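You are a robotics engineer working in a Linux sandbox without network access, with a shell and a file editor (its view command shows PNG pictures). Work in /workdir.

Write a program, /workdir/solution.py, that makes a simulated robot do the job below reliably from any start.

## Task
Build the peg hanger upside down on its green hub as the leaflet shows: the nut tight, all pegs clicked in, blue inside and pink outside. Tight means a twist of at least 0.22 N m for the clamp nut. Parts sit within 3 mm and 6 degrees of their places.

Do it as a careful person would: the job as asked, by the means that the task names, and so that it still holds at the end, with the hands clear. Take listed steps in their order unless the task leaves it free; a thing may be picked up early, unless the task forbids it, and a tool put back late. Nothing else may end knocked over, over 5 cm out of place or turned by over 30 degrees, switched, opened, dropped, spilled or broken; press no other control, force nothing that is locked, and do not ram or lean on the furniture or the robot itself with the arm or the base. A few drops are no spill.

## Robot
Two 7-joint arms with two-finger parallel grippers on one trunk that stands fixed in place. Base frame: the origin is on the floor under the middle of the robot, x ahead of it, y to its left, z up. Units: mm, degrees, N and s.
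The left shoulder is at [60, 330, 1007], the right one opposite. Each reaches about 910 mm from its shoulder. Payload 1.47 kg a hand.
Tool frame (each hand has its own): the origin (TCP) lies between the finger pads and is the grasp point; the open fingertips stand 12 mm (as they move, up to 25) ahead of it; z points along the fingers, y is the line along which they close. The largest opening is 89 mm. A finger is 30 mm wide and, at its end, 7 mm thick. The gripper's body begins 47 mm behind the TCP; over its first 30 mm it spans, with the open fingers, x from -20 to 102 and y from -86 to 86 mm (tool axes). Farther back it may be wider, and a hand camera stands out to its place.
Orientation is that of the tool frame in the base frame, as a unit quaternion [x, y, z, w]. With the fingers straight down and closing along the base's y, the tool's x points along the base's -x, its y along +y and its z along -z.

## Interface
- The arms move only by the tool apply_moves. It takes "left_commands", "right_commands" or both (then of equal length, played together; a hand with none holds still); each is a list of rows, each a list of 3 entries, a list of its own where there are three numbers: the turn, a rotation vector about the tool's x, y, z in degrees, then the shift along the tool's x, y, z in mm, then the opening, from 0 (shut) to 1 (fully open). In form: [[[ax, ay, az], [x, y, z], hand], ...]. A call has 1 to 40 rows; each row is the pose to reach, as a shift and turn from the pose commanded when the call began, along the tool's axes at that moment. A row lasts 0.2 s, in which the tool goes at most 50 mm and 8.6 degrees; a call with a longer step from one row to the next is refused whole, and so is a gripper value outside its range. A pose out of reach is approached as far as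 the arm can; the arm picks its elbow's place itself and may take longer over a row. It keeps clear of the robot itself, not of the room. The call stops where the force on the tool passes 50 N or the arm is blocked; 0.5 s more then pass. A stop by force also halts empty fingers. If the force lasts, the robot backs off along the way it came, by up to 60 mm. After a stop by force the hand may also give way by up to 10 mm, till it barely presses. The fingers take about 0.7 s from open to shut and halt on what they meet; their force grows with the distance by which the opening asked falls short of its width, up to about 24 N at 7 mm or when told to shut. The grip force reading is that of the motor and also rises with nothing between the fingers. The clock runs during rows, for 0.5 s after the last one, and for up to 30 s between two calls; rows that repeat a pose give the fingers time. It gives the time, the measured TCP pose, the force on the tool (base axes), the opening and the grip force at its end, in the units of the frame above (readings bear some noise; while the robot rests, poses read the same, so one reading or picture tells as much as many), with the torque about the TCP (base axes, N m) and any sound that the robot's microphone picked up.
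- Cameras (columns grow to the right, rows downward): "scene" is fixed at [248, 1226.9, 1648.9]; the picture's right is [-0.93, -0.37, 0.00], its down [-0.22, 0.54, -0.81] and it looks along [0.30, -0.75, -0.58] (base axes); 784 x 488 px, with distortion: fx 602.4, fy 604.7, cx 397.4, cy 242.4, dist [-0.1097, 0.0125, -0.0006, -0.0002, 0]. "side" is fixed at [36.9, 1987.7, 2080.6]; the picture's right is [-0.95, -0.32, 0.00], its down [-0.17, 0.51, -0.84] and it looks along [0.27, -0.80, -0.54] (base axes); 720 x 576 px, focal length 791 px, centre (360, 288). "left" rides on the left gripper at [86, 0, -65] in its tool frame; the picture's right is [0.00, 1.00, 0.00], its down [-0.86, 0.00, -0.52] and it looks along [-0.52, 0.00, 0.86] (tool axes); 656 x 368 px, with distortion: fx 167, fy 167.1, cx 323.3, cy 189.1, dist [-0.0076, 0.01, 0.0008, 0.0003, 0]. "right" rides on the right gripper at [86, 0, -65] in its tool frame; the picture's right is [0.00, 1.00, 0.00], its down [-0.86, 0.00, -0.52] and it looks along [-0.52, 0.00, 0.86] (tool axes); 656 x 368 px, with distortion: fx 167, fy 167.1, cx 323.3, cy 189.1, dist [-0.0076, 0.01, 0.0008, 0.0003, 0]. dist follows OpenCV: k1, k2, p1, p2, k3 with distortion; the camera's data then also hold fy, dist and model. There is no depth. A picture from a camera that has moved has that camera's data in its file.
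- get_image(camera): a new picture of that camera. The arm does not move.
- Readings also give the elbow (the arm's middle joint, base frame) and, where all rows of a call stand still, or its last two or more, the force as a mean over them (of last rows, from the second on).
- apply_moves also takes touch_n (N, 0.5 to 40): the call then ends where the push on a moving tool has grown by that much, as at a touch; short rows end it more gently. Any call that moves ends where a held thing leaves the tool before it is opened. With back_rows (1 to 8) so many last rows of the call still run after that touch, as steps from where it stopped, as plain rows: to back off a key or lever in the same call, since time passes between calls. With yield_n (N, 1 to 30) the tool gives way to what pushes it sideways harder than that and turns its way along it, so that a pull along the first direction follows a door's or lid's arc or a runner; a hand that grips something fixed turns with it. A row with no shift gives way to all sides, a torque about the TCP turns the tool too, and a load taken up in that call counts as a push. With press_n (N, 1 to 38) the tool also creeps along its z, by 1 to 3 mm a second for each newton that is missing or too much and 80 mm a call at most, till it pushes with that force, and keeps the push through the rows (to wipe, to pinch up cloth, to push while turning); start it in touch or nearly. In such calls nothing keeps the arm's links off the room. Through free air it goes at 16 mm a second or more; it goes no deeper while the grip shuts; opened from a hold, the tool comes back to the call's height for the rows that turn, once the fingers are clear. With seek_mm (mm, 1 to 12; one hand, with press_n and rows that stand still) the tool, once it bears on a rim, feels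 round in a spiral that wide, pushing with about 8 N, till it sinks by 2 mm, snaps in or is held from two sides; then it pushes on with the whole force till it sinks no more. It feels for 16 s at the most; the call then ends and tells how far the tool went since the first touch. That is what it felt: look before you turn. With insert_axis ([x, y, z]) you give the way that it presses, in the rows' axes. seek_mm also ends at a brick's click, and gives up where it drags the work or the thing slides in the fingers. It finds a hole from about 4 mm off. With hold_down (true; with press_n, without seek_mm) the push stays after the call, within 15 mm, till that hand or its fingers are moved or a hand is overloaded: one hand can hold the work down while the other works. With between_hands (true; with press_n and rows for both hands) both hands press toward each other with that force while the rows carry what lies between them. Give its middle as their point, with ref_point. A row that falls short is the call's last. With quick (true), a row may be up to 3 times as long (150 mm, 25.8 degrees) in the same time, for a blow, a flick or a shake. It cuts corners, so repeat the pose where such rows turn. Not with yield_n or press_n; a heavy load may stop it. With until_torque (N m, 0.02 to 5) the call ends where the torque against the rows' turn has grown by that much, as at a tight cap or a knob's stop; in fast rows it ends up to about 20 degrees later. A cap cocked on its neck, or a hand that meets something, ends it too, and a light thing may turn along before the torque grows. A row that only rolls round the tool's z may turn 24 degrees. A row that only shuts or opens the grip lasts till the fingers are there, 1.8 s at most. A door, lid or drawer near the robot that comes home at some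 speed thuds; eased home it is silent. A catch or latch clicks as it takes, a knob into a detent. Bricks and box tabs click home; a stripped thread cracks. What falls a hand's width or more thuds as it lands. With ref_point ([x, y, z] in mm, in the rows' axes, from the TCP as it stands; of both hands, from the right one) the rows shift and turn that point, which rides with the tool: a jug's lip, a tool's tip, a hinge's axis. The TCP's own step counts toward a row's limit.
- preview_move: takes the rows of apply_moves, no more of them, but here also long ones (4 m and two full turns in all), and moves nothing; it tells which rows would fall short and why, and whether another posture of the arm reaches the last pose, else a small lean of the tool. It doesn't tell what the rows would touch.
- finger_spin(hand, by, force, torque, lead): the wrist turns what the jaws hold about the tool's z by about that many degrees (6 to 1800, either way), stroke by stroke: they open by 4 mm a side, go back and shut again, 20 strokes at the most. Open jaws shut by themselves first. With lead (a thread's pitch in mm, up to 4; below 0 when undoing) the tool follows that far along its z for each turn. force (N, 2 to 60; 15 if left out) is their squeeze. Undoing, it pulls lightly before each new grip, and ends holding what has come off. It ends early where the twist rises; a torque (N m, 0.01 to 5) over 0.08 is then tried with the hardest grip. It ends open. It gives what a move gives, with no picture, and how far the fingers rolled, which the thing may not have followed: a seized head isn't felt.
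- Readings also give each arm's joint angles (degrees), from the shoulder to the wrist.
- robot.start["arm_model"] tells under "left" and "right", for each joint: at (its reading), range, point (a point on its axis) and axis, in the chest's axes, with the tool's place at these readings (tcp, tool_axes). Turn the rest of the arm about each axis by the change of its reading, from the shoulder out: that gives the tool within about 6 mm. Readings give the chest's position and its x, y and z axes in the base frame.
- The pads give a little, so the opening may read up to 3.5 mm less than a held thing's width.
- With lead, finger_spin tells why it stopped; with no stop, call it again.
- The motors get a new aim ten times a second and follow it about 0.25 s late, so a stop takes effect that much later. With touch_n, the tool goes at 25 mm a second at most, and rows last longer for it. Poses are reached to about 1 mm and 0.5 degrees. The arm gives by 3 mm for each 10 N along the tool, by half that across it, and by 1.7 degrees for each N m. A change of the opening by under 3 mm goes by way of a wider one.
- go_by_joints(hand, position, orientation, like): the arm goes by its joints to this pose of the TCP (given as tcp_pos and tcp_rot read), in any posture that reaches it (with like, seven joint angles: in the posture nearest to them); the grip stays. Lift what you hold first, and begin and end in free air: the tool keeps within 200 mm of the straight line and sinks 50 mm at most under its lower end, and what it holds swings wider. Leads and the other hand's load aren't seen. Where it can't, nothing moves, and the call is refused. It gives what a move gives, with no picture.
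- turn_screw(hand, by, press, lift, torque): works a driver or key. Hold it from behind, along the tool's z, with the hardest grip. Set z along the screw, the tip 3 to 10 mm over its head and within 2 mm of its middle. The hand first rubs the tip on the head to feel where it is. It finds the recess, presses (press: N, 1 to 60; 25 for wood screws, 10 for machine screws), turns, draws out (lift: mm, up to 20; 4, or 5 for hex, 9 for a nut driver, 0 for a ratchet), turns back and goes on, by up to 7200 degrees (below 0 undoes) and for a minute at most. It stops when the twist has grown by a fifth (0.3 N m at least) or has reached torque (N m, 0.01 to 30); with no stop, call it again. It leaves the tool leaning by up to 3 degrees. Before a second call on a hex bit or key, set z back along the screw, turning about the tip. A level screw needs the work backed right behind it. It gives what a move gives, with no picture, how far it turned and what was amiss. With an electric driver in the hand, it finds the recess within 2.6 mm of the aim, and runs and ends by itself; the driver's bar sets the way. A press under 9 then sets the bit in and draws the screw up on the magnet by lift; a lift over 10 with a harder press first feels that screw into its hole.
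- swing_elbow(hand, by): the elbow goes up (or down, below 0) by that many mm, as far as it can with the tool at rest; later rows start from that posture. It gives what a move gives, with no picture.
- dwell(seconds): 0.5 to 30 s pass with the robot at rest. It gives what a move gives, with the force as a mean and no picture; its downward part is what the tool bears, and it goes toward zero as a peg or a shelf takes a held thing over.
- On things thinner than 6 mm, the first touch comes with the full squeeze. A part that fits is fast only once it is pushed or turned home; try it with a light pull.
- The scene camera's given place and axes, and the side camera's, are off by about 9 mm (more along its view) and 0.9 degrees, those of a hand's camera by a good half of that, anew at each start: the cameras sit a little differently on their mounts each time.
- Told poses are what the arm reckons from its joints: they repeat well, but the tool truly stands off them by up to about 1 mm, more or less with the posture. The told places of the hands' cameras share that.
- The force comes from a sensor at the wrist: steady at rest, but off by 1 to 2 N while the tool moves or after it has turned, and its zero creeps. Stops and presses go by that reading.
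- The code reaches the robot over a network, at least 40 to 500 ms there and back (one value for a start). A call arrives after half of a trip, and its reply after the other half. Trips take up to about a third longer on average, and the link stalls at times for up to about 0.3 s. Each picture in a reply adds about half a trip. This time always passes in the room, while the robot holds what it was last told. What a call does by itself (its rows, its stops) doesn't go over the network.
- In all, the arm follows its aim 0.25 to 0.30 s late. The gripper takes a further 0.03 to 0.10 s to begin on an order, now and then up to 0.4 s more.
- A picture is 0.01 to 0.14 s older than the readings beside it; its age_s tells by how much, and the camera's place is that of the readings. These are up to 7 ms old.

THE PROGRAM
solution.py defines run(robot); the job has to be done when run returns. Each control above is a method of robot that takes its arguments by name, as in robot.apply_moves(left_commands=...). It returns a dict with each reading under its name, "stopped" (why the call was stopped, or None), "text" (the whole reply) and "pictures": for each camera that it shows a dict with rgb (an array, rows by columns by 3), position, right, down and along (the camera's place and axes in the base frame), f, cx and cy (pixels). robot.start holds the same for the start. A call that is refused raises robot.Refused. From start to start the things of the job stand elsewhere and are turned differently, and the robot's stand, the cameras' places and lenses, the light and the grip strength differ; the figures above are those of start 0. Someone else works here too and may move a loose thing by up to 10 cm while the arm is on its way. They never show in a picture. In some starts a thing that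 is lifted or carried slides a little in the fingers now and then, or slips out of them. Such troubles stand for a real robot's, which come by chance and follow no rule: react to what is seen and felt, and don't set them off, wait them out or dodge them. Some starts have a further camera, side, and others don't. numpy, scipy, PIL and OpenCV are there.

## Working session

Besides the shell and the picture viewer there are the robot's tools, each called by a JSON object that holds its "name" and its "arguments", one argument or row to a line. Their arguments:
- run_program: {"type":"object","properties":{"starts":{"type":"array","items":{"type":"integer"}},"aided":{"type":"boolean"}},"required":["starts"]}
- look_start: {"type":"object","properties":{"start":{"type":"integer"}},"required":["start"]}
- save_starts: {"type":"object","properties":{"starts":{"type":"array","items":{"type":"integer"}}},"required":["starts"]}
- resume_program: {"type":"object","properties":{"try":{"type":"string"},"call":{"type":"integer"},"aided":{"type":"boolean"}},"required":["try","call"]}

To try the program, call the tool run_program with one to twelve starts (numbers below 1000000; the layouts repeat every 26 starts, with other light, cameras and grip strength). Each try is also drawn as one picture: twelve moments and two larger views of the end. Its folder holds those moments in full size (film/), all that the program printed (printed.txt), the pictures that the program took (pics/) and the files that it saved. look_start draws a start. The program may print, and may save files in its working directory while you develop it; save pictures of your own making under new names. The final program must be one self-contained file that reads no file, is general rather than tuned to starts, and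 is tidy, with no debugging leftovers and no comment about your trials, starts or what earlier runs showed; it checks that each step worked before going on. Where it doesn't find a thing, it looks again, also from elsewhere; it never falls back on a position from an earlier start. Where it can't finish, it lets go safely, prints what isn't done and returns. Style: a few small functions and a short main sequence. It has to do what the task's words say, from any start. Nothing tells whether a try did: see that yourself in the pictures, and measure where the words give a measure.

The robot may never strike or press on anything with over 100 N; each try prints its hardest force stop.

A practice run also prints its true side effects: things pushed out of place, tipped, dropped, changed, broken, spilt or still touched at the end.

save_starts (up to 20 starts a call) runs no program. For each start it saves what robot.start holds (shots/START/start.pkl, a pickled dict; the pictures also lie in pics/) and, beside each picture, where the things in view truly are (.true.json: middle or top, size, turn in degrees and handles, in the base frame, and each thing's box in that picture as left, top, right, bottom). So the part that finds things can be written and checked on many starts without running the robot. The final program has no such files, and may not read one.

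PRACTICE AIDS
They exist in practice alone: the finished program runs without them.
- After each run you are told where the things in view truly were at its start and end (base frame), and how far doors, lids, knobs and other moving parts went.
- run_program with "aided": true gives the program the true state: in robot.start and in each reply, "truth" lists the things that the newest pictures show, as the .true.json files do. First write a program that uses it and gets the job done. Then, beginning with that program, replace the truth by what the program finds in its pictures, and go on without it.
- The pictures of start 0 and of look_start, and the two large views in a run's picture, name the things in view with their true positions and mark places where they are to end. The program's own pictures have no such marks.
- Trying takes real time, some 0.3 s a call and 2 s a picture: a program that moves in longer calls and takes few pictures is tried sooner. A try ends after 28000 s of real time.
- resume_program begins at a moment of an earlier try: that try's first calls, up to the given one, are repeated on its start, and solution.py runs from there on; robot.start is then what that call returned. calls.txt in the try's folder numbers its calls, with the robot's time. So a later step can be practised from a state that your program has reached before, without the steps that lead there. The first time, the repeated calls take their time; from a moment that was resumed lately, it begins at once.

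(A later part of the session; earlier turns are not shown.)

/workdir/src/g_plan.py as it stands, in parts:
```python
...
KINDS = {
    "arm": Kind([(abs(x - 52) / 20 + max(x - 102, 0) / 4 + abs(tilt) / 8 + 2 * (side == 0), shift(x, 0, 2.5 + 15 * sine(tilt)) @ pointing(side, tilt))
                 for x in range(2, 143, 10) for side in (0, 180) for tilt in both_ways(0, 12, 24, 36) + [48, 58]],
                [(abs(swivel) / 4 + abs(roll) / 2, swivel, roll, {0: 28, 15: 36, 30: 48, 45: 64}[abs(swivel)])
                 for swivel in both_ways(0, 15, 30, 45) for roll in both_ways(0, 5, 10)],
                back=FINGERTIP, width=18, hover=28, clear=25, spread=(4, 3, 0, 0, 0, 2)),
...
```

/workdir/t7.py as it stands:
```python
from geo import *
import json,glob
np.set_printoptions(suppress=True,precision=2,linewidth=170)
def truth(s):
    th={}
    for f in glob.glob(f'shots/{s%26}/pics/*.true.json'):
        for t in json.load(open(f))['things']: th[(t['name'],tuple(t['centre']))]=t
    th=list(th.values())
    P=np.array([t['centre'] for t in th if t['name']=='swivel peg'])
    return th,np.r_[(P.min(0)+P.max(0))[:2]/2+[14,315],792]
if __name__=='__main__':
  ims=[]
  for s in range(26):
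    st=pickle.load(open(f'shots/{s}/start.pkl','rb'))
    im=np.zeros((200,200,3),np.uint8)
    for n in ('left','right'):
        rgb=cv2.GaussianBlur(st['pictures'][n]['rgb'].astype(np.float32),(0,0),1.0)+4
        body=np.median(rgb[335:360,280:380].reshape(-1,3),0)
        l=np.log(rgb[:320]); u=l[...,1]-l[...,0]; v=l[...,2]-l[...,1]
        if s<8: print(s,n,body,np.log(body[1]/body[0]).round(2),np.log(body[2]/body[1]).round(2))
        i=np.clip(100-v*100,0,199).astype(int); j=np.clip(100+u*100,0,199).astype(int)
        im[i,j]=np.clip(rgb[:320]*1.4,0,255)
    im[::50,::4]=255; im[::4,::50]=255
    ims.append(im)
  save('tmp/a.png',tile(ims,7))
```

```bash
cd /workdir && cat src/g_plan.py src/h_steps.py
```

```text
# ---------------------------------------------------------------- planning

class Kind:
    """How a kind of part is held.

    A grip is a cost and a frame on the part that lies back mm ahead of the TCP. A slant is a cost, a swivel,
    a roll and an opening: the hand comes down turned by so much, and the closing fingers turn the part into
    the grip. The hand takes a last look from hover mm over a pick, and goes straight for clear mm over a goal.
    """

    def __init__(self, grips, slants, back, width, hover, clear, spread):
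        self.costs, self.frames = (np.array(column) for column in zip(*sorted(grips, key=lambda grip: grip[0])))
        self.grips, self.slants, self.back = self.frames @ shift(z=-back), sorted(slants), back
        self.width, self.opening, self.hover, self.clear, self.spread = width, self.slants[0][3], hover, clear, spread

    def picks(self, pose, swivel, roll, opening):
        frames = pose @ self.frames
        frames[:, :3, :3] = turn(Z, swivel)[:3, :3] @ frames[:, :3, :3]
        return shift(z=(opening / 2 + 4) * sine(roll)) @ frames @ turn(X, roll) @ shift(z=-self.back)


def both_ways(*angles):
    return sorted({sign * angle for angle in angles for sign in (1, -1)})


KINDS = {
    "arm": Kind([(abs(x - 52) / 20 + max(x - 102, 0) / 4 + abs(tilt) / 8 + 2 * (side == 0), shift(x, 0, 2.5 + 15 * sine(tilt)) @ pointing(side, tilt))
                 for x in range(2, 143, 10) for side in (0, 180) for tilt in both_ways(0, 12, 24, 36) + [48, 58]],
                [(abs(swivel) / 4 + abs(roll) / 2, swivel, roll, {0: 28, 15: 36, 30: 48, 45: 64}[abs(swivel)])
                 for swivel in both_ways(0, 15, 30, 45) for roll in both_ways(0, 5, 10)],
                back=FINGERTIP, width=18, hover=28, clear=25, spread=(4, 3, 0, 0, 0, 2)),
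    "nut": Kind([(tilt / 4, shift(z=6.5 + 15 * sine(tilt)) @ pointing(0, tilt)) for tilt in range(0, 51, 10)],
                [(abs(swivel) / 90, swivel, 0, 46) for swivel in range(-180, 180, 15)],
                back=FINGERTIP, width=33, hover=32, clear=17, spread=(4, 4, 0, 0, 0, 0)),
    **dict.fromkeys(SOCKETS, Kind(
        [(abs(z - 54) / 5 + abs(tilt) / 8, shift(z=z) @ pointing(side, tilt))
         for z in (47, 54, 62, 72) for side in (0, 180) for tilt in both_ways(0, 8, 16, 24, 32) + [40, 48]],
        [(abs(swivel) / 4, swivel, 0, 26 + abs(swivel) // 5) for swivel in both_ways(0, 15, 30)],
        back=0, width=12, hover=60, clear=55, spread=(0.25, 1, 0, 0, 0, 0)))}
RISE = 80
EXITS = [(np.zeros(2), 0)] + [(way * ring(heading)[:2], yaw) for yaw in (0, 25, -25, 50, -50)
                              for way in range(20, 121, 20) for heading in range(0, 360, 30)]

# A goal is a place on a host part: its pose in the host's frame, and the (cost, yaw) turns that it allows.
Goal = namedtuple("Goal", "host offset turns")
Pick = namedtuple("Pick", "cost hand part grip opening route")


def way_out(hand, part, pick, grip, body, tops, floor):
    """The hand's route from a pick to free air; a part that lies under the jig is drawn out sideways."""
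    shape, lifted, tip = SHAPES[part.kind][::3], shift(z=15) @ pick, shift(*apply(pick, FINGERTIP * Z))
    for way, yaw in EXITS:
        out = shift(*way) @ tip @ turn(Z, yaw) @ inv(tip) @ lifted
        if tops.room(out @ inv(grip), shape) > 0:
            line = np.array([lifted @ screw(step) for step in np.linspace(0, unscrew(inv(lifted) @ out), 14)])
            if not way.any() or (floor.room(line[3:] @ inv(grip), shape) > 0 and all(tops.room(pose, body) > 1.5 for pose in line[::-1])
                                 and hand.reaches(line, RISE - 15).all()):
                return np.array([pick, lifted, out, shift(z=RISE - 15) @ out])


def pick_options(bench, part, skipped=None):
    """The cheapest way to take a part up, for each hand and grip that has one."""
    kind, tops, floor, found = KINDS[part.kind], bench.heights(part, skipped), bench.heights(part, skipped, under=45), {}
    for hand, (cost, swivel, roll, opening) in itertools.product(bench.hands, kind.slants):
        todo = np.array([i for i in range(len(kind.grips)) if (hand, i) not in found], int)
        if len(kind.grips) - len(todo) > 40:
            continue
        picks = kind.picks(part.pose, swivel, roll, opening)
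        for i in todo[hand.reaches(picks[todo], RISE)]:
            if tops.room(picks[i], gripper(opening)) < 1:
                continue
            if swivel and part.kind == "arm":
                pivot = shift(*place(part.pose @ kind.frames[i]))
                if floor.room(pivot @ turn(Z, np.linspace(0, swivel, 7)) @ inv(pivot) @ part.pose, SHAPES["arm"]) < -1:
                    continue
            route = way_out(hand, part, picks[i], kind.grips[i], gripper(opening), tops, floor)
            if route is not None:
                found[hand, i] = Pick(cost + kind.costs[i], hand, part, kind.grips[i], opening, route)
    return found


def place_options(bench, name, goal, skipped=None):
    """The cheapest turn of a goal, as (cost, offset), for each hand and grip that can put a part there."""
    kind, tops, found = KINDS[name], bench.heights(skipped), {}
    usable = np.arange(1 if name == "nut" else len(kind.grips))
    for hand, (cost, yaw) in itertools.product(bench.hands, sorted(goal.turns)):
        todo = np.array([i for i in usable if (hand, i) not in found], int)
        tools = goal.host.pose @ goal.offset @ turn(Z, yaw) @ kind.grips
        for i in todo[hand.reaches(tools[todo], kind.clear)]:
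            if tops.room(tools[i], gripper(kind.opening)) > -2:
                found[hand, i] = cost, goal.offset @ turn(Z, yaw)
    return found


def direct(picks, places):
    """The cheapest (cost, pick, offset) that takes a part to a goal in one go; offset is None if there is none."""
    ways = [(pick.cost + places[key][0], pick, places[key][1]) if key in places else (pick.cost + 40, pick, None)
            for key, pick in picks.items()]
    return min(ways, key=lambda way: way[0], default=(1000, None, None))


def next_move(bench, name, goals):
    """Shares the goals out among the loose parts, and gives the pick, the goal and the offset to begin with."""
    parts = bench.loose(name)
    places = [place_options(bench, name, goal) for goal in goals]
    ways = [[direct(picks, options) for options in places] for picks in (pick_options(bench, part) for part in parts)]
    costs = np.reshape([[way[0] for way in row] for row in ways], (len(parts), len(goals)))
    pairs = [(i, j) for i, j in zip(*linear_sum_assignment(costs ** 1.5)) if ways[i][j][1]]
    if not pairs:
        raise Trouble(f"no {NAMES[name]} is found within reach")
    i, j = min(pairs, key=lambda pair: apart(parts[pair[0]].pose @ shift(66.5), bench.hub.pose) if name == "arm" else -costs[pair])
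    return ways[i][j][1], goals[j], ways[i][j][2]


def resting_places(bench, hand):
    """Stacks of poses at which the held part could rest: empty holes of the rack for a peg, else the table."""
    if hand.held.kind in SOCKETS:
        return [hole @ turn(Z, both_ways(0, 30, 150) + [180]) for hole in bench.holes
                if all(apart(hole, part.pose) > 10 for part in bench.parts if part is not hand.held)]
    along = SHAPES[hand.held.kind][:, 0]
    spots = [point for point in plane(place(bench.hub.pose)[:2], (200, 500), bench.table, 40).reshape(-1, 3)
             if bench.from_edge(point) > np.ptp(along) / 2 + 30]
    return [shift(*point) @ turn(Z, np.arange(0, 360, 20)) @ shift(-along.mean())
            for point in sorted(spots, key=lambda point: point[0] + 0.5 * abs(point[1] - hand.pose[1, 3] / 2))]


def free_spot(bench, hand, goals):
    """A pose at which the held part can be put down, and best be taken on to one of the goals."""
    part, tops = hand.held, bench.heights(hand.held)
    margin, lift = (0, STEM + 1) if part.kind in SOCKETS else (20, 1)
    around = np.array([shift(*margin * ring(heading)[:2], lift) for heading in range(0, 360, 60)])
    places, found = [place_options(bench, part.kind, goal, part) for goal in goals], []
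    for poses in resting_places(bench, hand):
        for pose in poses[hand.reaches(poses @ hand.grip, RISE)]:
            if (tops.room(around @ pose, SHAPES[part.kind]) > 0
                    and tops.room(shift(z=1 - lift) @ around @ pose @ hand.grip, gripper(KINDS[part.kind].opening)) > 0):
                picks = pick_options(bench, Part(part.kind, pose), part)
                found.append((min((direct(picks, options)[0] for options in places), default=0), pose))
                break
        if found and (found[-1][0] < 5 or len(found) > 20):
            break
    return min(found, key=lambda way: way[0], default=(0, None))[1]


# ---------------------------------------------------------------- steps

TIGHT, PITCH, HUB_PLAY = 0.3, 1.25, 1.0


def take(bench, pick):
    """Takes a last look at a part, grasps it and lifts it into free air."""
    hand, part, kind = pick.hand, pick.part, KINDS[pick.part.kind]
    bench.travel(hand, shift(z=RISE) @ pick.route[0], shift(z=kind.hover) @ pick.route[0], opening=pick.opening)
    seen, met = measure([bench.hide(hand.picture(), part)], part.pose, part.kind, kind.spread)
    note("last look", part.kind, unscrew(inv(part.pose) @ seen), met, part=seen, kind=part.kind)
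    if not is_there(met):
        raise Trouble(f"the {part.name} isn't where it was")
    route, part.pose = seen @ inv(part.pose) @ pick.route, seen
    if hand.move(shift(z=kind.hover - 8) @ route[0], route[0], step=4, touch_n=5):
        raise Trouble("the fingers met something on their way down")
    hand.move(opening=0)
    if abs(hand.width - kind.width) > 3.5:
        hand.move(opening=max(pick.opening, hand.width + 10))
        raise Trouble(f"the fingers didn't get hold of the {part.name}")
    hand.held, hand.grip = part, pick.grip @ screw(unscrew(inv(route[0]) @ hand.pose) * [1, 0, 1, 0, 1, 0])
    if hand.move(*route[1:], step=10):
        raise Trouble(f"the {part.name} caught on something")


def let_go(hand):
    kind, hand.held = KINDS[hand.held.kind], None
    hand.move(opening=kind.opening)
    hand.move(shift(z=kind.clear) @ hand.pose, step=15)


def check_grip(bench, hand, picture):
    """Measures anew how the held part sits between the pads."""
    part, pads, picture = hand.held, hand.pose @ shift(z=15), bench.hide(picture, hand.held)
    if part.kind == "arm":
        guesses = [part.pose @ shift(way) for way in (0, -6, 6)] + [pads @ turn(Y, dip) @ inv(pads) @ part.pose for dip in both_ways(5, 10, 15)]
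        seen, met = best_fit([picture], guesses, part.kind, (3, 1, 1, 0, 1, 1), pads)
        note("in hand", unscrew(inv(pads) @ seen @ inv(part.pose) @ pads), met, part=seen, kind="arm")
        hand.grip, part.pose = inv(seen) @ hand.pose, seen
    else:
        note("in hand", part.kind, part=part.pose, kind=part.kind)


def sight(bench, hand, tool, target):
    """The nearest pose over the tool's goal from which the camera sees past the fingers to a target."""
    def lean(points):
        return bearing((points - place(CAMERA))[..., [2, 0]] * [1, -1])

    tops, body = bench.heights(hand.held), hand.body()
    for up, back in sorted(itertools.product((25, 40, 55, 90), range(0, 61, 10)), key=sum):
        poses = np.array([shift(*-way * ring(bearing(tool[:3, 0]))[:2], up) @ tool for way in (back, 0)])
        if (lean(apply(inv(poses[0]), target)) < lean(body[body[:, 2] > -46]).min() - 5
                and hand.reaches(poses).all() and tops.room(poses, body) > 3):
            return poses
    return [shift(z=KINDS[hand.held.kind].clear) @ tool] * 2


def aim_at_hub(bench, hand, goal, offset):
    """Brings the held part just over its goal and measures both; gives the tool's pose that would seat it."""
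    kind, tool = KINDS[hand.held.kind], goal.host.pose @ offset @ hand.grip
    bench.travel(hand, shift(z=kind.clear) @ tool, shift(z=min(kind.clear, 20)) @ tool)
    picture = hand.picture()
    check_grip(bench, hand, picture)
    hub, met = measure([bench.hide(picture, goal.host)], goal.host.pose, "hub", (0.7, 0.7, 0, 0, 0, 0))
    note("host", unscrew(inv(goal.host.pose) @ hub), met)
    return hub @ offset @ hand.grip


def aim_at_socket(bench, hand, goal, offset):
    """Measures a socket from close by and brings the held peg over it; gives the tool's pose that would seat it."""
    socket = goal.host.pose @ goal.offset
    look, above = sight(bench, hand, goal.host.pose @ offset @ hand.grip, apply(socket, STEM * Z))
    bench.travel(hand, look)
    picture = hand.picture()
    check_grip(bench, hand, picture)
    seen, met = best_fit([bench.hide(picture, goal.host)], [socket @ shift(y=way) for way in (0, 3, -3, 6, -6)], "socket", (2, 2, 0, 0, 0, 0))
    note("socket", unscrew(inv(socket) @ seen), met, place(look) - place(goal.host.pose @ offset @ hand.grip))
    if met[0] > 0.5:
        goal.host.pose = seen @ inv(goal.offset)
    tool = goal.host.pose @ offset @ hand.grip
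    hand.move(above, shift(z=15) @ tool, step=10)
    return tool


def over(hand, tool):
    return hand.pose[2, 3] - tool[2, 3]


def seat_arm(bench, hand, goal, offset):
    """Lowers the arm's root hole onto its pin."""
    tool = aim_at_hub(bench, hand, goal, offset)
    hand.move(shift(z=14) @ tool, shift(z=-1) @ tool, step=2, touch_n=3)
    if over(hand, tool) > 2.5:
        hand.press(3, seek_mm=3)
    if over(hand, tool) > 2.5:
        return False
    hand.move(tool, step=1)
    return True


def seat_nut(bench, hand, goal, offset):
    """Sets the nut on the stud and screws it down till it is tight."""
    tool = aim_at_hub(bench, hand, goal, offset)
    hand.move(shift(z=14) @ tool, tool, step=2, touch_n=3)
    if over(hand, tool) > 10.5:
        hand.press(3, seek_mm=3)
    if over(hand, tool) > 10.5:
        return False
    nut, hand.held, way, stopped = hand.held, None, over(hand, tool), None
    while way > -8 and not stopped:
        if hand.width > KINDS["nut"].width + 8:
            hand.move(shift(*place(tool) + max(way, 1) * Z - place(hand.pose)) @ hand.pose, opening=hand.width, step=2, touch_n=3)
        reply = hand.robot.finger_spin(hand=hand.name, by=720, force=20, torque=TIGHT, lead=PITCH)
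        stopped, way = hand.read(reply), way - PITCH * reply["fingers rolled"] / 360
    if way > 3 or "rose to the torque" not in hand.text:
        raise Trouble("the nut doesn't come down tight")
    hand.held = nut
    return True


def straighten(hand, arm, hub):
    """Moves an arm's outer peg to either end of the hub's play in the jig, which leaves the arm straight on the hub."""
    skew, start = (bearing(place(inv(hub) @ hand.held.pose)) + 36) % 72 - 36, hand.pose
    for angle in (HUB_PLAY, -HUB_PLAY, 0):
        motion = hub @ turn(Z, angle - skew) @ inv(hub)
        hand.move(motion @ start, step=1.5, touch_n=6)
    arm.pose = motion @ arm.pose


def seat_peg(bench, hand, goal, offset):
    """Pushes the peg into its socket till it clicks."""
    tool = aim_at_socket(bench, hand, goal, offset)
    hand.move(shift(z=11) @ tool, shift(z=-5) @ tool, step=1, touch_n=5)
    if "snap" not in hand.text and over(hand, tool) > 4:
        hand.press(4, seek_mm=3)
    for force in (7, 12):
        if "snap" not in hand.text and over(hand, tool) < 4:
            hand.press(force, rest=5)
    clicked = "snap" in hand.text
    if clicked and hand.held.kind == "pink":
        straighten(hand, goal.host, bench.hub.pose)
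    return clicked


SEAT = {"arm": seat_arm, "nut": seat_nut, "blue": seat_peg, "pink": seat_peg}


def set_aside(bench, hand, goals=()):
    """Puts the held part down, a peg into the rack, where it can be taken with a better grip."""
    part, spot = hand.held, free_spot(bench, hand, goals)
    if spot is None:
        raise Trouble(f"there is no room to put the {part.name} down")
    bench.travel(hand, shift(z=RISE) @ spot @ hand.grip, shift(z=20) @ spot @ hand.grip)
    check_grip(bench, hand, hand.picture())
    tool = spot @ hand.grip
    hand.move(shift(z=13) @ tool, shift(z=-6) @ tool, step=2, touch_n=3)
    if part.kind in SOCKETS and over(hand, tool) > 4:
        hand.press(3, seek_mm=5)
    part.pose = spot
    let_go(hand)


def sits(bench, part, pictures):
    """Measures a mounted part, which may have turned a little with the hub; tells whether it is in its place."""
    if part.kind == "nut":
        return from_above(pictures, apply(part.pose, place(SPOKES @ shift(28, 0, 4))), "green").mean() > 0.4
    hub = bench.hub.pose
    guesses = hub @ turn(Z, [0, 2.5, -2.5]) @ inv(hub) @ part.pose
    spread = (1, 1, 1, 0, 0, 1) if part.kind == "arm" else (1, 1, 0, 0, 0, 0)
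    seen, met = best_fit([bench.hide(picture, part) for picture in pictures], guesses, part.kind, spread)
    note("sits", part.kind, len(pictures), unscrew(inv(part.pose) @ seen), met, part=seen, kind=part.kind)
    if not is_there(met) or seen[2, 3] > part.pose[2, 3] + 3.5:
        return False
    part.pose = shift(z=part.pose[2, 3] - seen[2, 3]) @ seen
    return True


def inspect(bench, parts):
    """Looks at mounted parts from several sides; those that aren't in their places count as loose again."""
    for views in CHECK_VIEWS:
        hand = min(bench.hands, key=lambda hand: apart(hand.pose, bench.hub.pose))
        pictures = [bench.view(hand, place(bench.hub.pose), *view) for view in views]
        parts = [part for part in parts if not sits(bench, part, pictures)]
        if not parts:
            return
    for part in parts:
        part.mounted = False
    raise Trouble(f"a {parts[0].name} isn't in its place")


def deliver(bench, hand, goal, offset):
    """Seats the held part at its goal, lets go and looks whether it sits there."""
    part = hand.held
    for _ in range(3):
        if SEAT[part.kind](bench, hand, goal, offset):
            part.pose, part.mounted = goal.host.pose @ offset, True
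            let_go(hand)
            return sits(bench, part, [hand.picture()]) or inspect(bench, [part])
        hand.move(shift(z=20) @ hand.pose, step=10)
    raise Trouble(f"the {part.name} doesn't go into its place")


def empty_hands(bench):
    for hand in bench.hands:
        if hand.held:
            try:
                set_aside(bench, hand)
            except Trouble as trouble:
                print(f"While putting a part down: {trouble}.")


def mount(bench, name, goals):
    """Fills all the goals with loose parts of one kind."""
    for _ in range(len(goals) + 5):
        mounted = [part for part in bench.parts if part.mounted and part.kind == name]
        vacant = [goal for goal in goals if all(apart(part.pose, goal.host.pose @ goal.offset) > 20 for part in mounted)]
        try:
            if not vacant:
                return inspect(bench, mounted)
            pick, goal, offset = next_move(bench, name, vacant)
            note("PLAN", name, pick=pick, goal=None if offset is None else goal.host.pose @ offset)
            take(bench, pick)
            if offset is None:
                set_aside(bench, pick.hand, vacant)
            else:
                deliver(bench, pick.hand, goal, offset)
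        except Trouble as trouble:
            print(f"Looking again: {trouble}.")
            note("TROUBLE", trouble)
            empty_hands(bench)
            bench.survey()
            note("survey", parts=bench.parts)
    raise Trouble(f"a {NAMES[name]} couldn't be fitted")


def build(bench):
    bench.survey(bench.find_hub())
    note("survey", unscrew(bench.hub.pose), [hand.mount for hand in bench.hands], parts=bench.parts)
    mount(bench, "arm", [Goal(bench.hub, spoke @ shift(PIN_RADIUS), [(0, 0)]) for spoke in SPOKES])
    arms = [part for part in bench.parts if part.mounted]
    mount(bench, "nut", [Goal(bench.hub, shift(z=ARM_TOP), [(abs(yaw) / 90, yaw) for yaw in range(-180, 180, 15)])])
    turns = [(abs(yaw) / 3, yaw + side) for yaw in both_ways(0, 20, 45, 70) for side in (0, 180)]
    for colour, along in SOCKETS.items():
        mount(bench, colour, [Goal(arm, shift(along, 0, BOSS_TOP - STEM), turns) for arm in arms])


def run(robot):
    bench = Bench(robot)
    try:
        build(bench)
        print("The peg hanger is built.")
    except (Trouble, robot.Refused) as trouble:
        missing = {name: count - sum(part.mounted and part.kind == name for part in bench.parts) for name, count in COUNTS.items()}
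        print(f"Stopped: {trouble}. Not fitted:", ", ".join(f"{count} x {NAMES[name]}" for name, count in missing.items() if count))
        empty_hands(bench)
    bench.park(*bench.hands)
```

```bash
cd /workdir && cat tmp/spy.py rep.py t41.py t45.py tmp/drop.py build.sh mkstate.py; ls runs | tr '\n' ' '; du -sh runs; df -h . | tail -1
```

```text
import pickle, time as _time, traceback
np.set_printoptions(suppress=True, precision=1, linewidth=200)
class Spy:
    """dev only: logs every call"""
    KNOWN = ('t:', 'left_', 'right_', 'chest', 'left joints', 'right joints')
    def __init__(s, robot):
        s.robot, s.start, s.n, s.out, s.pics, s.Refused = robot, robot.start, 0, open('trace.txt', 'w'), [], robot.Refused
        s.clock = _time.process_time(); s.truth = None; s.states = []; s.last = robot.start
    def note(s, *a): print('   #', *a, file=s.out, flush=True)
    def __getattr__(s, name):
        def call(**k):
            cpu = _time.process_time() - s.clock
            hand = k.get('hand') or k.get('camera') or ('left' if 'left_commands' in k else 'right')
            rows = k.get(hand + '_commands')
            opts = {a: np.round(b, 2).tolist() for a, b in k.items() if a not in ('hand', 'camera', 'orientation', 'like', 'insert_axis', 'position') and 'commands' not in a}
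            try: r = getattr(s.robot, name)(**k)
            except Exception as e:
                print('REFUSED', name, hand, k.get('position'), opts, e, file=s.out, flush=True); raise
            s.n += 1
            if name == 'get_image':
                s.truth = r.get('truth')
                s.pics.append(dict(n=s.n, hand=hand, pic=r['pictures'][hand], truth=r.get('truth'), state=_state()))
                print(s.n, 'pic', hand, len(s.pics) - 1, f'cpu {cpu:.1f}' if cpu > 1 else '', file=s.out, flush=True)
            else:
                extra = [l.split('; the commanded')[0].replace('the force on the tool changed by as much as was asked', 'TOUCH')[:200] for l in r['text'].split('\n') if not l.startswith(s.KNOWN)]
                if name == 'go_by_joints':
                    dj = np.array(r[hand + '_joint angles']) - k['like']
                    if abs(dj).max() > 4: extra.append(f'JOINTS {dj.round().tolist()}')
                print(s.n, r.get('t'), name[:5], hand[0], f'{len(rows)}r' if rows else '', opts or '', r.get(hand + '_tcp_pos'), 'F', r.get(hand + '_ft_force'), 'w', r.get(hand + '_grip_width'), extra or '', f'cpu {cpu:.1f}' if cpu > 1 else '', file=s.out, flush=True)
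            s.clock = _time.process_time()
            return r
        return call
BENCH = []
_init = Bench.__init__
def _init2(s, robot): _init(s, robot); BENCH.append(s)
Bench.__init__ = _init2
def _state():
    if not BENCH: return None
    b = BENCH[0]
    return dict(hub=b.hub and b.hub.pose, table=b.table, parts=[(p.kind, p.pose.copy(), p.mounted) for p in b.parts],
                hands=[dict(pose=h.pose, width=h.width, mount=h.mount, balance=h.balance, grip=h.grip, held=b.parts.index(h.held) if h.held in b.parts else None) for h in b.hands])
def _err(pose, kind):
    if not SPY.truth: return ''
    name, c = {'arm': ('hanger arm', (66.5, 0, 7)), 'nut': ('clamp nut', (0, 0, 11))}.get(kind, ('swivel peg', (0, 0, 40.3)))
    c = apply(pose, c); th = [t for t in SPY.truth if t['name'] == name]
    if not th: return 'no truth'
    t = min(th, key=lambda t: np.linalg.norm(c - t['centre']))
    return f"ERR {c - t['centre']} yaw {(bearing(pose[:3, 0]) - t.get('yaw', 0) + 180) % 360 - 180:.1f} tilt {t.get('tilt')}"
def note(*a, part=None, kind=None, pick=None, goal=None, parts=None):
    a = [np.round(x, 2).tolist() if isinstance(x, np.ndarray) else x for x in a]
    if part is not None: a.append(_err(part, kind))
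    if pick is not None:
        k = KINDS[pick.part.kind]; g = pick.grip; f = g @ shift(z=k.back)
        a += [pick.hand.name, 'at', place(pick.part.pose), 'grip', place(f), 'tilt', round(np.degrees(np.arcsin(g[0, 2]))), 'side', int(g[0, 0] < 0) * 180, 'slant', unscrew(pick.route[0] @ inv(pick.part.pose @ g))[3:], 'exit', place(pick.route[2]) - place(pick.route[1]), 'goal', None if goal is None else np.r_[place(goal), bearing(goal[:3, 0])]]
    if parts is not None: a += ['\n     ' + '; '.join(f"{p.kind} {np.r_[place(p.pose)[:2], bearing(p.pose[:3, 0])].round().astype(int).tolist()}" for p in parts if not p.mounted)]
    SPY.note(*a)
def final_check():
    b = BENCH[0]
    if not SPY.truth or not b.hub: return
    hand = b.hands[1]
    b.view(hand, place(b.hub.pose), 0, 330, 0); T = SPY.truth; b.park(hand)
    hub = [t for t in T if "hub" in t["name"]]; c = np.array(hub[0]["centre"] if hub else place(b.hub.pose)); yaw = hub[0]["yaw"] + 90 if hub else 0
    rel = lambda t: np.array(t["centre"]) - c
    ang = lambda t: round((bearing(rel(t)) + 36) % 72 - 36, 1)
    pegs = [t for t in T if "peg" in t["name"] and abs(t["centre"][2] - 839.5) < 1.1]
    print("END hub", yaw if hub else None, "arms", sum("arm" in t["name"] and t["centre"][2] == 801 for t in T), "nut", [t["centre"][2] for t in T if "nut" in t["name"]], "pegs", len(pegs), "outer", [float(ang(t)) for t in pegs if np.hypot(*rel(t)[:2]) > 130], "tilt", max([t["tilt"] for t in pegs], default=0))
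_run = run
def run(robot):
    global SPY
    SPY = Spy(robot)
    try:
        _run(SPY)
        final_check()
    except Exception: SPY.note(traceback.format_exc()); raise
    finally:
        if BENCH: pickle.dump(dict(fixed=BENCH[0].fixed.astype(np.float32), tall=getattr(BENCH[0], 'tall', None), outline=BENCH[0].outline), open('fixed.pkl', 'wb'))
        pickle.dump(SPY.pics, open('pics.pkl', 'wb'))
# replay helper: pictures of a run with the program's state at that moment
from dev import *
load_src(globals(),'a','b','c','d','e','e2','f','g')
def note(*a,**k): pass
load_src(globals(),'h')
from off import overlay as _o
import off,time
class FH: pass
class Run:
    def __init__(s,name):
        s.dir='runs/'+name; s.P=pickle.load(open(s.dir+'/pics.pkl','rb')); s.F=pickle.load(open(s.dir+'/fixed.pkl','rb'))
        s.final=s.P[-1]['state']
    def at(s,i):
        p=s.P[i]; st=p['state']; k=int(p['hand']=='right'); h=FH(); h.__dict__.update(st['hands'][k]); h.name=p['hand']
        h.balance,h.mount=s.final['hands'][k]['balance'],s.final['hands'][k]['mount']
        b=Bench.__new__(Bench); b.hub=Part('hub',s.final['hub']); b.table=s.final['table']; b.fixed=s.F['fixed']; b.tall=s.F['tall']; b.outline=s.F['outline']; b.parts=[]
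        for kind,pose,m in st['parts']: q=Part(kind,pose); q.mounted=m; b.parts.append(q)
        h.held=None if h.held is None else b.parts[h.held]
        return b,h,Picture(p['pic'],h),p['truth']
def overlay(p,items,k=3,box=None,reach=1.2):
    off.PIECES,off.find_edges=PIECES,find_edges
    return _o(p,items,k,box,reach)
from rep import *
import sys,glob
def drops():
    for d in sorted(glob.glob('runs/021_*')):
        log,first=pickle.load(open(d+'/drops.pkl','rb'))
        if log: r=Run(d[5:])
        for k,t,i in log: yield d[9:],r,k,t,i
if __name__=='__main__':
  ims=[]
  for name,r,k,t,i in drops():
    if k not in sys.argv[1].split(): continue
    row=[]
    for j in (1,2) if len(sys.argv)<3 else range(4):
        p=r.at(i+j)[2]; c=p.project(np.array(t['centre'])).round().astype(int); w=55 if k in SOCKETS else 85
        im=np.pad(np.clip(p.rgb*1.3,0,255).astype(np.uint8),((200,200),(200,200),(0,0)))[c[1]+200-w:c[1]+200+w,c[0]+200-w:c[0]+200+w]
        row.append(cv2.resize(im,(220,220) if k in SOCKETS else (320,320),interpolation=cv2.INTER_CUBIC))
    im=np.hstack(row); cv2.putText(im,f"{name} {i} t{t['tilt']}",(3,14),0,.5,(255,255,0),1); ims.append(im)
  save('tmp/a.png',tile(ims[:24],4 if 'blue' in sys.argv[1] else 3))
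# stray search + fit on the drop data
from t41 import *
import rep
load_src(globals(),'e2')
CEN={'arm':(66.5,0,7),'nut':(0,0,11)}
def err(pose,k,t):
    c=apply(pose,CEN.get(k,(0,0,40.3))); return f"{(c-t['centre']).round(1)} tilt {np.degrees(np.arccos(pose[2,2])):.0f}/{t['tilt']} yaw {bearing(pose[:3,0]):.0f}/{t['yaw']:.0f}"
def close(r,k,t,i):
    A=[r.at(i+j) for j in range(4)]; b=A[0][0]; c=np.array(t['centre'])+[5,-5,0]
    known=np.concatenate([p.points() for p in b.parts if p.kind==k]+[np.zeros((0,3))]+([apply(b.hub.pose,SHAPES['hub'])] if k=='nut' else []))
    P=[a[2].without(known) for a in A]
    pts=grid(c[0]+np.arange(-100,100,2.5),c[1]+np.arange(-100,100,2.5),b.table+np.arange(0,130,2.5))
    s=carve(P,pts,COLOURS[k])
    return b,A,search(s,pts,k)
if __name__=='__main__':
  ims=[]
  for name,r,k,t,i in drops():
    if k not in sys.argv[1].split(): continue
    t0=time.time(); b,A,(pose,sc)=close(r,k,t,i); t1=time.time()
    part=Part(k,pose); P=[b.hide(a[2],part) for a in A]
    fits=sorted((measure(P,q,ALL_PIECES[k],(4,4,4,15,4,4),pose@MIDDLES[k]) for q in turned_over(pose,k)),key=lambda f:-f[1].sum())
    seen,met=fits[0]
    print(name[5:],i,f"{sc:.2f}",(apply(pose,CEN.get(k,(0,0,40.3)))-t['centre']).round(),'|',err(seen,k,t),met.round(1) if k!='arm' else '',np.round([f[1].sum() for f in fits[:3]],1),f"{t1-t0:.0f}+{time.time()-t1:.0f}s",flush=True)
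    rep.PIECES['x']=ALL_PIECES[k]
    ims.append(np.vstack([overlay(P[j],[(seen,'x')],2,90 if k in SOCKETS else 150) for j in (1,2)])); cv2.putText(ims[-1],f"{name[5:]} {i}",(3,12),0,.4,(255,255,0),1)
  save('tmp/a.png',tile(ims[:32],8 if k in SOCKETS else 6))

def _truth(bench):
    return SPY.robot.get_image(camera="scene")["truth"] + SPY.robot.get_image(camera="left")["truth"] + SPY.robot.get_image(camera="right")["truth"]

def drop_somewhere(bench, hand, goal_tool, rng):
    """dev only: lets the held part fall at a random point of its way"""
    part = hand.held
    if rng.random() < 0.3:
        hand.move(shift(z=-rng.uniform(0, 55)) @ hand.pose)
        where, hand.held = "lift", None
        hand.move(shift(z=20) @ hand.pose, opening=hand.width + 25, step=10)
    else:
        tops = bench.heights(part)
        for height in min(hand.pose[2, 3], goal_tool[2, 3]) + np.arange(0, 400, 15):
            start = hand.raised(hand.pose, height)
            way = np.linspace(hand.solve(start, hand.joints)[0][0], hand.solve(hand.raised(goal_tool, height))[0][0], 50)
            if tops.room(hand.forward(way)[0], hand.body()) > 18:
                break
        hand.move(start)
        k = int(rng.integers(1, 42))
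        hand.swing(way[k])
        ahead = hand.forward(way[k + 8:k + 9])[0][0]
        where, hand.held = f"swing {k}", None
        hand.move(ahead, opening=hand.width + 25, step=30)
    hand.move(rest=4)
    return where

def build(bench):
    bench.survey(bench.find_hub())
    rng = np.random.default_rng(int(abs(SPY.start["left_tcp_pos"][0] * 10 + SPY.start["right_tcp_pos"][1] * 1000)))
    turns = [(0, 0), (0, 180)]
    G = {"arm": [Goal(bench.hub, spoke @ shift(PIN_RADIUS), [(0, 0)]) for spoke in SPOKES],
         "nut": [Goal(bench.hub, shift(z=ARM_TOP), [(abs(yaw) / 90, yaw) for yaw in range(-180, 180, 15)])],
         **{c: [Goal(bench.hub, spoke @ shift(PIN_RADIUS + a, 0, 5), turns) for spoke in SPOKES] for c, a in SOCKETS.items()}}
    log = []
    for name, count in (("arm", 4), ("nut", 1), ("blue", 3), ("pink", 3)):
        for _ in range(count):
            try:
                goal = G[name].pop(int(rng.integers(len(G[name]))))
                pick, goal, offset = next_move(bench, name, [goal])
                take(bench, pick)
                hand, part = pick.hand, pick.part
                before = SPY.robot.get_image(camera=hand.name)["truth"] + _truth(bench)
                tool = shift(z=KINDS[name].clear) @ goal.host.pose @ (goal.offset if offset is None else offset) @ hand.grip
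                if not hand.reaches(tool)[0]:
                    tool = shift(*(place(tool) + place(hand.pose)) / 2 - place(hand.pose)) @ hand.pose
                where = drop_somewhere(bench, hand, tool, rng)
                bench.parts.remove(part)
                bench.park(hand)
                new = [t for t in _truth(bench) if all(t["centre"] != o["centre"] for o in before)]
                tname = {"arm": "hanger arm", "nut": "clamp nut"}.get(name, "swivel peg")
                new = [t for t in new if t["name"] == tname]
                if not new:
                    note("DROP", name, where, "not seen"); continue
                t = min(new, key=lambda t: np.linalg.norm(np.array(t["centre"])[:2] - place(part.pose)[:2]))
                c = np.array(t["centre"])
                note("DROP", name, where, (c - place(bench.hub.pose))[:2].round(), "z", c[2], "tilt", t["tilt"], "yaw", t["yaw"], t["foot_top_z"])
                bench.fixed = np.r_[bench.fixed, solid((-50, 50, -50, 50, 0, 0)) + [c[0], c[1], t["foot_top_z"][1]]] if t["foot_top_z"][1] > 800 else bench.fixed
                if c[2] > 700 and (t["tilt"] > 3 or c[2] > {"arm": 728, "nut": 732}.get(name, 770)):
                    near = min(bench.hands, key=lambda h: np.linalg.norm(c - h.shoulder))
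                    first = len(SPY.pics)
                    for view in ((-90, 170, 25), (0, 170, 0), (0, 170, 35), (90, 170, 25)):
                        bench.view(near, c, *view)
                    log.append((name, t, first))
            except Trouble as trouble:
                note("TROUBLE", trouble)
                for hand in bench.hands:
                    hand.held = None
                    hand.move(opening=50)
    first = len(SPY.pics)
    for views in TABLE_VIEWS:
        for hand in bench.hands:
            for x, y, yaw, *view in views:
                bench.view(hand, place(bench.hub.pose) + [x, y * hand.side, -JIG_HEIGHT], yaw * hand.side, *view)
    pickle.dump((log, first), open("drops.pkl", "wb"))
#!/bin/bash
# usage: build.sh parts... -> solution.py
cd /workdir; : > solution.py
for p in "$@"; do if [ -f "$p" ]; then cat "$p" >> solution.py; else cat src/${p}_*.py >> solution.py; fi; done
python -m py_compile solution.py
# writes tmp/state.py: restore(bench) from the state of a run at picture i (dev only)
import pickle,sys,numpy as np,zlib,base64
name,i=sys.argv[1],int(sys.argv[2])
P=pickle.load(open(f'runs/{name}/pics.pkl','rb')); F=pickle.load(open(f'runs/{name}/fixed.pkl','rb'))
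st=P[i]['state']; fin=P[-1]['state']
blob=base64.b64encode(zlib.compress(pickle.dumps(dict(st=st,fin=fin,F=dict(F,fixed=F['fixed'].astype(np.float16),tall=F['tall'].astype(np.float16)))))).decode()
open('tmp/state.py','w').write(f'''
def restore(bench):
    import pickle, zlib, base64
    d = pickle.loads(zlib.decompress(base64.b64decode("{blob}")))
    st, fin, F = d["st"], d["fin"], d["F"]
    bench.hub, bench.table, bench.fixed, bench.tall, bench.outline = Part("hub", fin["hub"]), fin["table"], F["fixed"].astype(float), F["tall"].astype(float), F["outline"]
    for kind, pose, mounted in st["parts"]:
        bench.parts.append(Part(kind, pose)); bench.parts[-1].mounted = mounted
    for hand, h in zip(bench.hands, fin["hands"]):
        hand.mount, hand.balance, hand.opening = h["mount"], h["balance"], hand.width
''')
print(P[i]['n'],len(blob))
003_start0 004_start0 005_start0 005_start11 005_start12 005_start22 005_start3 005_start7 006_start0 007_start0 008_start0 009_start0 010_start0 011_start0 012_start0 013_start0 014_start0 015_start0 016_start0 016_start1 016_start11 016_start12 016_start16 016_start2 016_start20 016_start22 016_start23 016_start3 016_start7 016_start9 017_start7 018_start13 018_start4 019_start0 020_start10 020_start13 020_start14 020_start15 020_start17 020_start18 020_start19 020_start21 020_start4 020_start5 020_start6 020_start8 021_start27 021_start28 021_start30 021_start31 021_start34 021_start35 021_start43 021_start47 022_start1 023_start4 024_start4 025_start4 026_start4 027_start0 027_start1 027_start11 027_start12 027_start16 027_start2 027_start20 027_start22 027_start23 027_start3 027_start7 027_start9 6.6G	runs
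/dev/vda        252G  8.2G   74G  11% /
```

```bash
cd /workdir && export OMP_NUM_THREADS=1
cat dev.py off.py | head -70; for r in 027_start0 027_start2 027_start3 027_start7 027_start11 027_start23; do echo == $r; grep -B3 "TROUBLE a part slipped" runs/$r/trace.txt | cut -c1-110; done
```

```text
import pickle,json,glob,numpy as np,cv2
np.set_printoptions(suppress=True,precision=2,linewidth=170)
from geo import save,tile
from t7 import truth
def load_src(g,*names):
    for n in names:
        for f in sorted(glob.glob(f'src/{n}_*.py')): exec(compile(open(f).read(),f,'exec'),g)
def balance_of(rgb):
    b=np.median(rgb[335:360,280:380].reshape(-1,3),0); return b[1]/b
from dev import *
load_src(globals(),'a','b','c','d','e')
import time
def layout(s):
    th,h=truth(s); hub=flat(h[0]+.5,h[1],793.5); P=[]
    for t in th:
        c=t['centre']
        if t['name']=='hanger arm': P.append(Part('arm',flat(c[0],c[1],720,t['yaw'])@shift(-66.5)))
        if t['name']=='clamp nut': P.append(Part('nut',flat(c[0],c[1],720)))
        if t['name']=='swivel peg': P.append(Part('peg',flat(c[0],c[1],727)))
    return hub,P
class FH:
    def __init__(s,rgb):
        rgb=rgb.reshape(-1,3); s.balance=TABLE_BROWN/np.median(rgb[rgb[:,0]>1.3*rgb[:,2]+3],0); s.mount=np.zeros(6)
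def logs(s):
    out={}
    for n in('left','right'):
        L=pickle.load(open(f'runs/005_start{s}/{n}_log.pkl','rb')); h=FH(L[0]['pic']['rgb'])
        out[n]=(h,{t:[Picture(l['pic'],h) for l in L if l['tag']==t] for t in('survey','cal','rack','arms')})
    return out
def overlay(p,items,k=3,box=None,reach=1.2):
    im=cv2.resize(np.clip(p.rgb*1.2,0,255).astype(np.uint8),None,fx=k,fy=k,interpolation=cv2.INTER_CUBIC); U=[]
    for pose,kind in items:
        for pc in PIECES[kind]:
            pts,px,out,good=find_edges(p,pose,pc,reach); uv=p.project(apply(pose,pts)); U.append(uv)
            for a,b,o,g in zip(uv,px,out,good):
                c=(255,0,0) if not g else (255,255,0) if abs((a-b)@o)<.8 else (255,0,255)
                cv2.circle(im,tuple(np.round(((a+.5)*k-.5)*16).astype(int).tolist()),14,c,-1,cv2.LINE_AA,4)
    if box:
        c=(np.concatenate(U).mean(0)*k).astype(int); im=np.pad(im,((box,box),(box,box),(0,0))); c=np.clip(c,0,[im.shape[1]-2*box,im.shape[0]-2*box]); im=im[c[1]:c[1]+2*box,c[0]:c[0]+2*box]
    return im
== 027_start0
== 027_start2
118 182.5 apply l 9r {'touch_n': 5} [492.9, 130.6, 747.0] F [0.0, 0.2, 0.5] w 27.7  
119 183.6 apply l 1r  [492.9, 130.6, 747.2] F [0.1, 0.2, 0.7] w 17.9  
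120 186.4 apply l 10r  [492.5, 130.9, 823.4] F [0.3, 0.1, 0.5] w 0.0 ['stopped in row 10 (left hand): the held
   # TROUBLE a part slipped out of the fingers
--
354 711.2 apply r 10r  [527.9, -344.0, 861.3] F [0.1, 0.2, -0.3] w 12.5  
355 712.2 apply r 1r  [527.5, -343.8, 891.7] F [-0.3, 0.0, -0.2] w 12.5  
356 714.4 go_by r   [541.7, -146.6, 894.2] F [0.0, 0.0, 0.1] w 0.0 ['stopped (right hand): the held thing left
   # TROUBLE a part slipped out of the fingers
--
451 862.6 apply r 10r  [432.1, -285.8, 861.1] F [-0.1, 0.2, -0.2] w 12.1  
452 863.8 apply r 2r  [432.3, -285.5, 891.0] F [-0.1, -0.1, -0.4] w 12.1  
453 866.2 go_by r   [487.0, -130.3, 902.2] F [-0.1, 0.0, 0.1] w 0.0 ['heard: thud', 'stopped (right hand): the
   # TROUBLE a part slipped out of the fingers
== 027_start3
340 701.1 apply l 10r  [332.4, -233.4, 862.0] F [0.1, -0.2, 0.2] w 12.5  
341 702.2 apply l 2r  [332.5, -233.0, 892.3] F [0.7, 0.1, -0.3] w 12.5  
342 704.1 go_by l   [360.4, -160.9, 900.7] F [0.1, -0.2, 0.3] w 0.0 ['heard: thud'] 
   # TROUBLE a part slipped out of the fingers
== 027_start7
118 197.8 apply l 8r {'touch_n': 5} [599.7, 188.3, 749.7] F [-0.1, 0.1, -0.3] w 27.6  
119 199.0 apply l 1r  [599.8, 188.3, 749.7] F [0.0, -0.2, 0.3] w 18.0  
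120 201.8 apply l 10r  [599.2, 188.4, 831.3] F [0.0, 0.0, -0.5] w 0.0  
   # TROUBLE a part slipped out of the fingers
== 027_start11
117 188.3 apply l 8r {'touch_n': 5} [667.8, 110.6, 749.1] F [0.0, 0.0, -0.1] w 28.1  
118 189.3 apply l 1r  [668.1, 110.5, 749.6] F [0.4, -0.1, 0.5] w 18.8  
119 191.9 apply l 21r  [635.2, 173.1, 763.3] F [-1.1, -0.5, 0.2] w 0.0 ['stopped in row 10 (left hand): the he
   # TROUBLE a part slipped out of the fingers
== 027_start23
286 653.6 apply r 10r  [628.2, -234.5, 860.9] F [0.2, 0.3, -0.3] w 11.9  
287 654.8 apply r 1r  [627.6, -234.6, 890.6] F [0.4, 0.1, -0.3] w 10.8  
288 655.9 go_by r   [631.0, -226.5, 892.1] F [-0.4, 2.3, -0.1] w 0.0 ['stopped (right hand): the held thing le
   # TROUBLE a part slipped out of the fingers
```

```bash
cd /workdir && export OMP_NUM_THREADS=1 && time python t45.py "blue pink" 2>&1 | cut -c1-150
```

```text
27 32 0.25 [-0. -0.  3.] | [-1.1  0.7  1.5] tilt 94/94 yaw 101/8 [0.7 0.7] [1.3 1.3 1.2] 1+1s
27 37 0.75 [-1.  0.  1.] | [-0.3  0.3  2. ] tilt 94/94 yaw -165/167 [0.7 0.6] [1.3 1.3 1.2] 1+1s
27 42 0.33 [-1. -4. 11.] | [-0.7  0.9  5.2] tilt 85/91 yaw -164/15 [0.8 0.7] [1.5 1.5 1.3] 1+1s
27 47 0.60 [1. 0. 1.] | [0.6 0.1 1. ] tilt 173/14 yaw -88/-4 [0. 0.] [0. 0. 0.] 1+0s
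27 52 0.62 [-0. -1.  2.] | [-0.6  0.4  1.4] tilt 93/94 yaw 27/-171 [0.8 0.8] [1.6 1.4 1.3] 1+1s
28 52 0.76 [-1.  0.  1.] | [-0.4 -0.1  1.4] tilt 91/91 yaw 110/-70 [0.9 0.8] [1.7 1.6 1.4] 1+1s
30 44 0.47 [-1. -3.  3.] | [ 1.7 -0.2  0.6] tilt 95/94 yaw -4/-93 [0.8 0.8] [1.5 1.5 1.5] 1+1s
30 49 0.67 [ 2.  2. -1.] | [0.9 0.3 1.7] tilt 93/91 yaw -81/-35 [0.7 0.8] [1.5 1.4 1.4] 1+1s
30 55 0.70 [2. 0. 0.] | [2.3 0.1 0.1] tilt 174/15 yaw -11/-101 [0. 0.] [0. 0. 0.] 1+0s
31 36 0.80 [0. 0. 0.] | [ 0.5 -0.1  1.5] tilt 91/94 yaw -54/114 [0.9 0.8] [1.6 1.6 1.5] 1+1s
31 41 0.80 [-30.  13.   2.] | [-29.8  12.9   2.8] tilt 93/91 yaw -55/-33 [0.8 0.8] [1.6 1.5 1.5] 0+1s
31 46 0.78 [ 10. -84.   4.] | [ 10.  -83.2   2.8] tilt 85/91 yaw 107/38 [0.3 0.5] [0.8 0.7 0.7] 1+1s
31 51 0.72 [3. 2. 2.] | [ 1.8  1.5 -0.1] tilt 81/94 yaw 178/-152 [0.5 0.5] [1.  0.7 0.6] 1+1s
31 56 0.74 [ 27. -52.   2.] | [ 27.7 -51.    1.4] tilt 92/91 yaw -43/38 [0.9 0.6] [1.5 1.4 1.4] 1+1s
31 61 0.61 [1. 1. 4.] | [ 3.7 -1.8  5.6] tilt 171/15 yaw -55/-7 [0.1 0.1] [0.1 0.1 0.1] 0+0s
34 32 0.76 [-0. -1.  1.] | [ 0.3 -1.1  0.2] tilt 92/91 yaw 133/133 [0.8 0.7] [1.5 1.4 1.4] 1+1s
34 37 0.77 [0. 0. 1.] | [-0.3  0.2  1.7] tilt 93/94 yaw 98/-60 [0.8 0.7] [1.5 1.2 1.1] 0+1s
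34 42 0.71 [-0. -5.  2.] | [-0.5 -0.8  2.4] tilt 87/91 yaw 176/-3 [0.8 0.6] [1.3 1.2 1.2] 1+1s
34 47 0.69 [ 3. -1.  1.] | [ 1.1 -0.7  1.9] tilt 88/91 yaw -114/66 [0.9 0.6] [1.5 1.1 0.9] 1+1s
34 52 0.80 [-21. -12.  -4.] | [-17.  -13.   -1.8] tilt 92/81 yaw 68/-159 [0.3 0.5] [0.8 0.8 0.7] 1+1s
34 57 0.74 [-51.  -7.   4.] | [-51.5  -5.4   5.1] tilt 81/94 yaw 22/-81 [0.4 0.4] [0.8 0.7 0.7] 1+1s
35 32 0.11 [-3. -3.  5.] | [0.5 0.4 0.2] tilt 87/91 yaw -172/7 [0.7 0.6] [1.2 1.2 0.9] 1+1s
35 37 0.60 [3. 2. 2.] | [ 0.  -0.9  1.5] tilt 91/91 yaw -43/-42 [0.7 0.6] [1.3 1.2 1.2] 1+1s
35 42 0.50 [-89. -71.  32.] | [-88.7 -70.8  31.8] tilt 129/91 yaw -92/-122 [0. 0.] [0. 0. 0.] 1+0s
43 36 0.75 [ 1. -0.  1.] | [0.7 0.5 2.5] tilt 89/91 yaw -60/-59 [0.6 0.8] [1.4 1.3 1.3] 1+1s
43 41 0.73 [-1.  1.  1.] | [1.2 0.6 1.9] tilt 89/91 yaw -98/82 [0.8 0.7] [1.5 1.4 1.4] 1+1s
43 46 0.74 [ 16.  65. -14.] | [ 16.1  65.2 -10.5] tilt 84/94 yaw 120/79 [0.6 0.6] [1.2 1.1 1. ] 0+1s
47 48 0.69 [-4. -1. -5.] | [-0.4 -0.3  1.1] tilt 90/91 yaw -54/-55 [0.7 0.2] [0.9 0.8 0.7] 1+1s
47 55 0.60 [-2. -0.  4.] | [-0.8  0.5  1.5] tilt 89/91 yaw -95/-95 [0.8 0.7] [1.4 1.4 1.2] 1+1s
47 60 -0.03 [124. -41.  15.] | [124.2 -41.4  14.8] tilt 50/102 yaw -77/48 [0. 0.] [0. 0. 0.] 0+0s
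47 65 0.59 [ 0. -1. -1.] | [ 0.2 -0.6 -0.6] tilt 169/19 yaw -162/-5 [0. 0.] [0. 0. 0.] 1+0s
real	0m35.508s
user	0m34.547s
sys	0m1.047s
```

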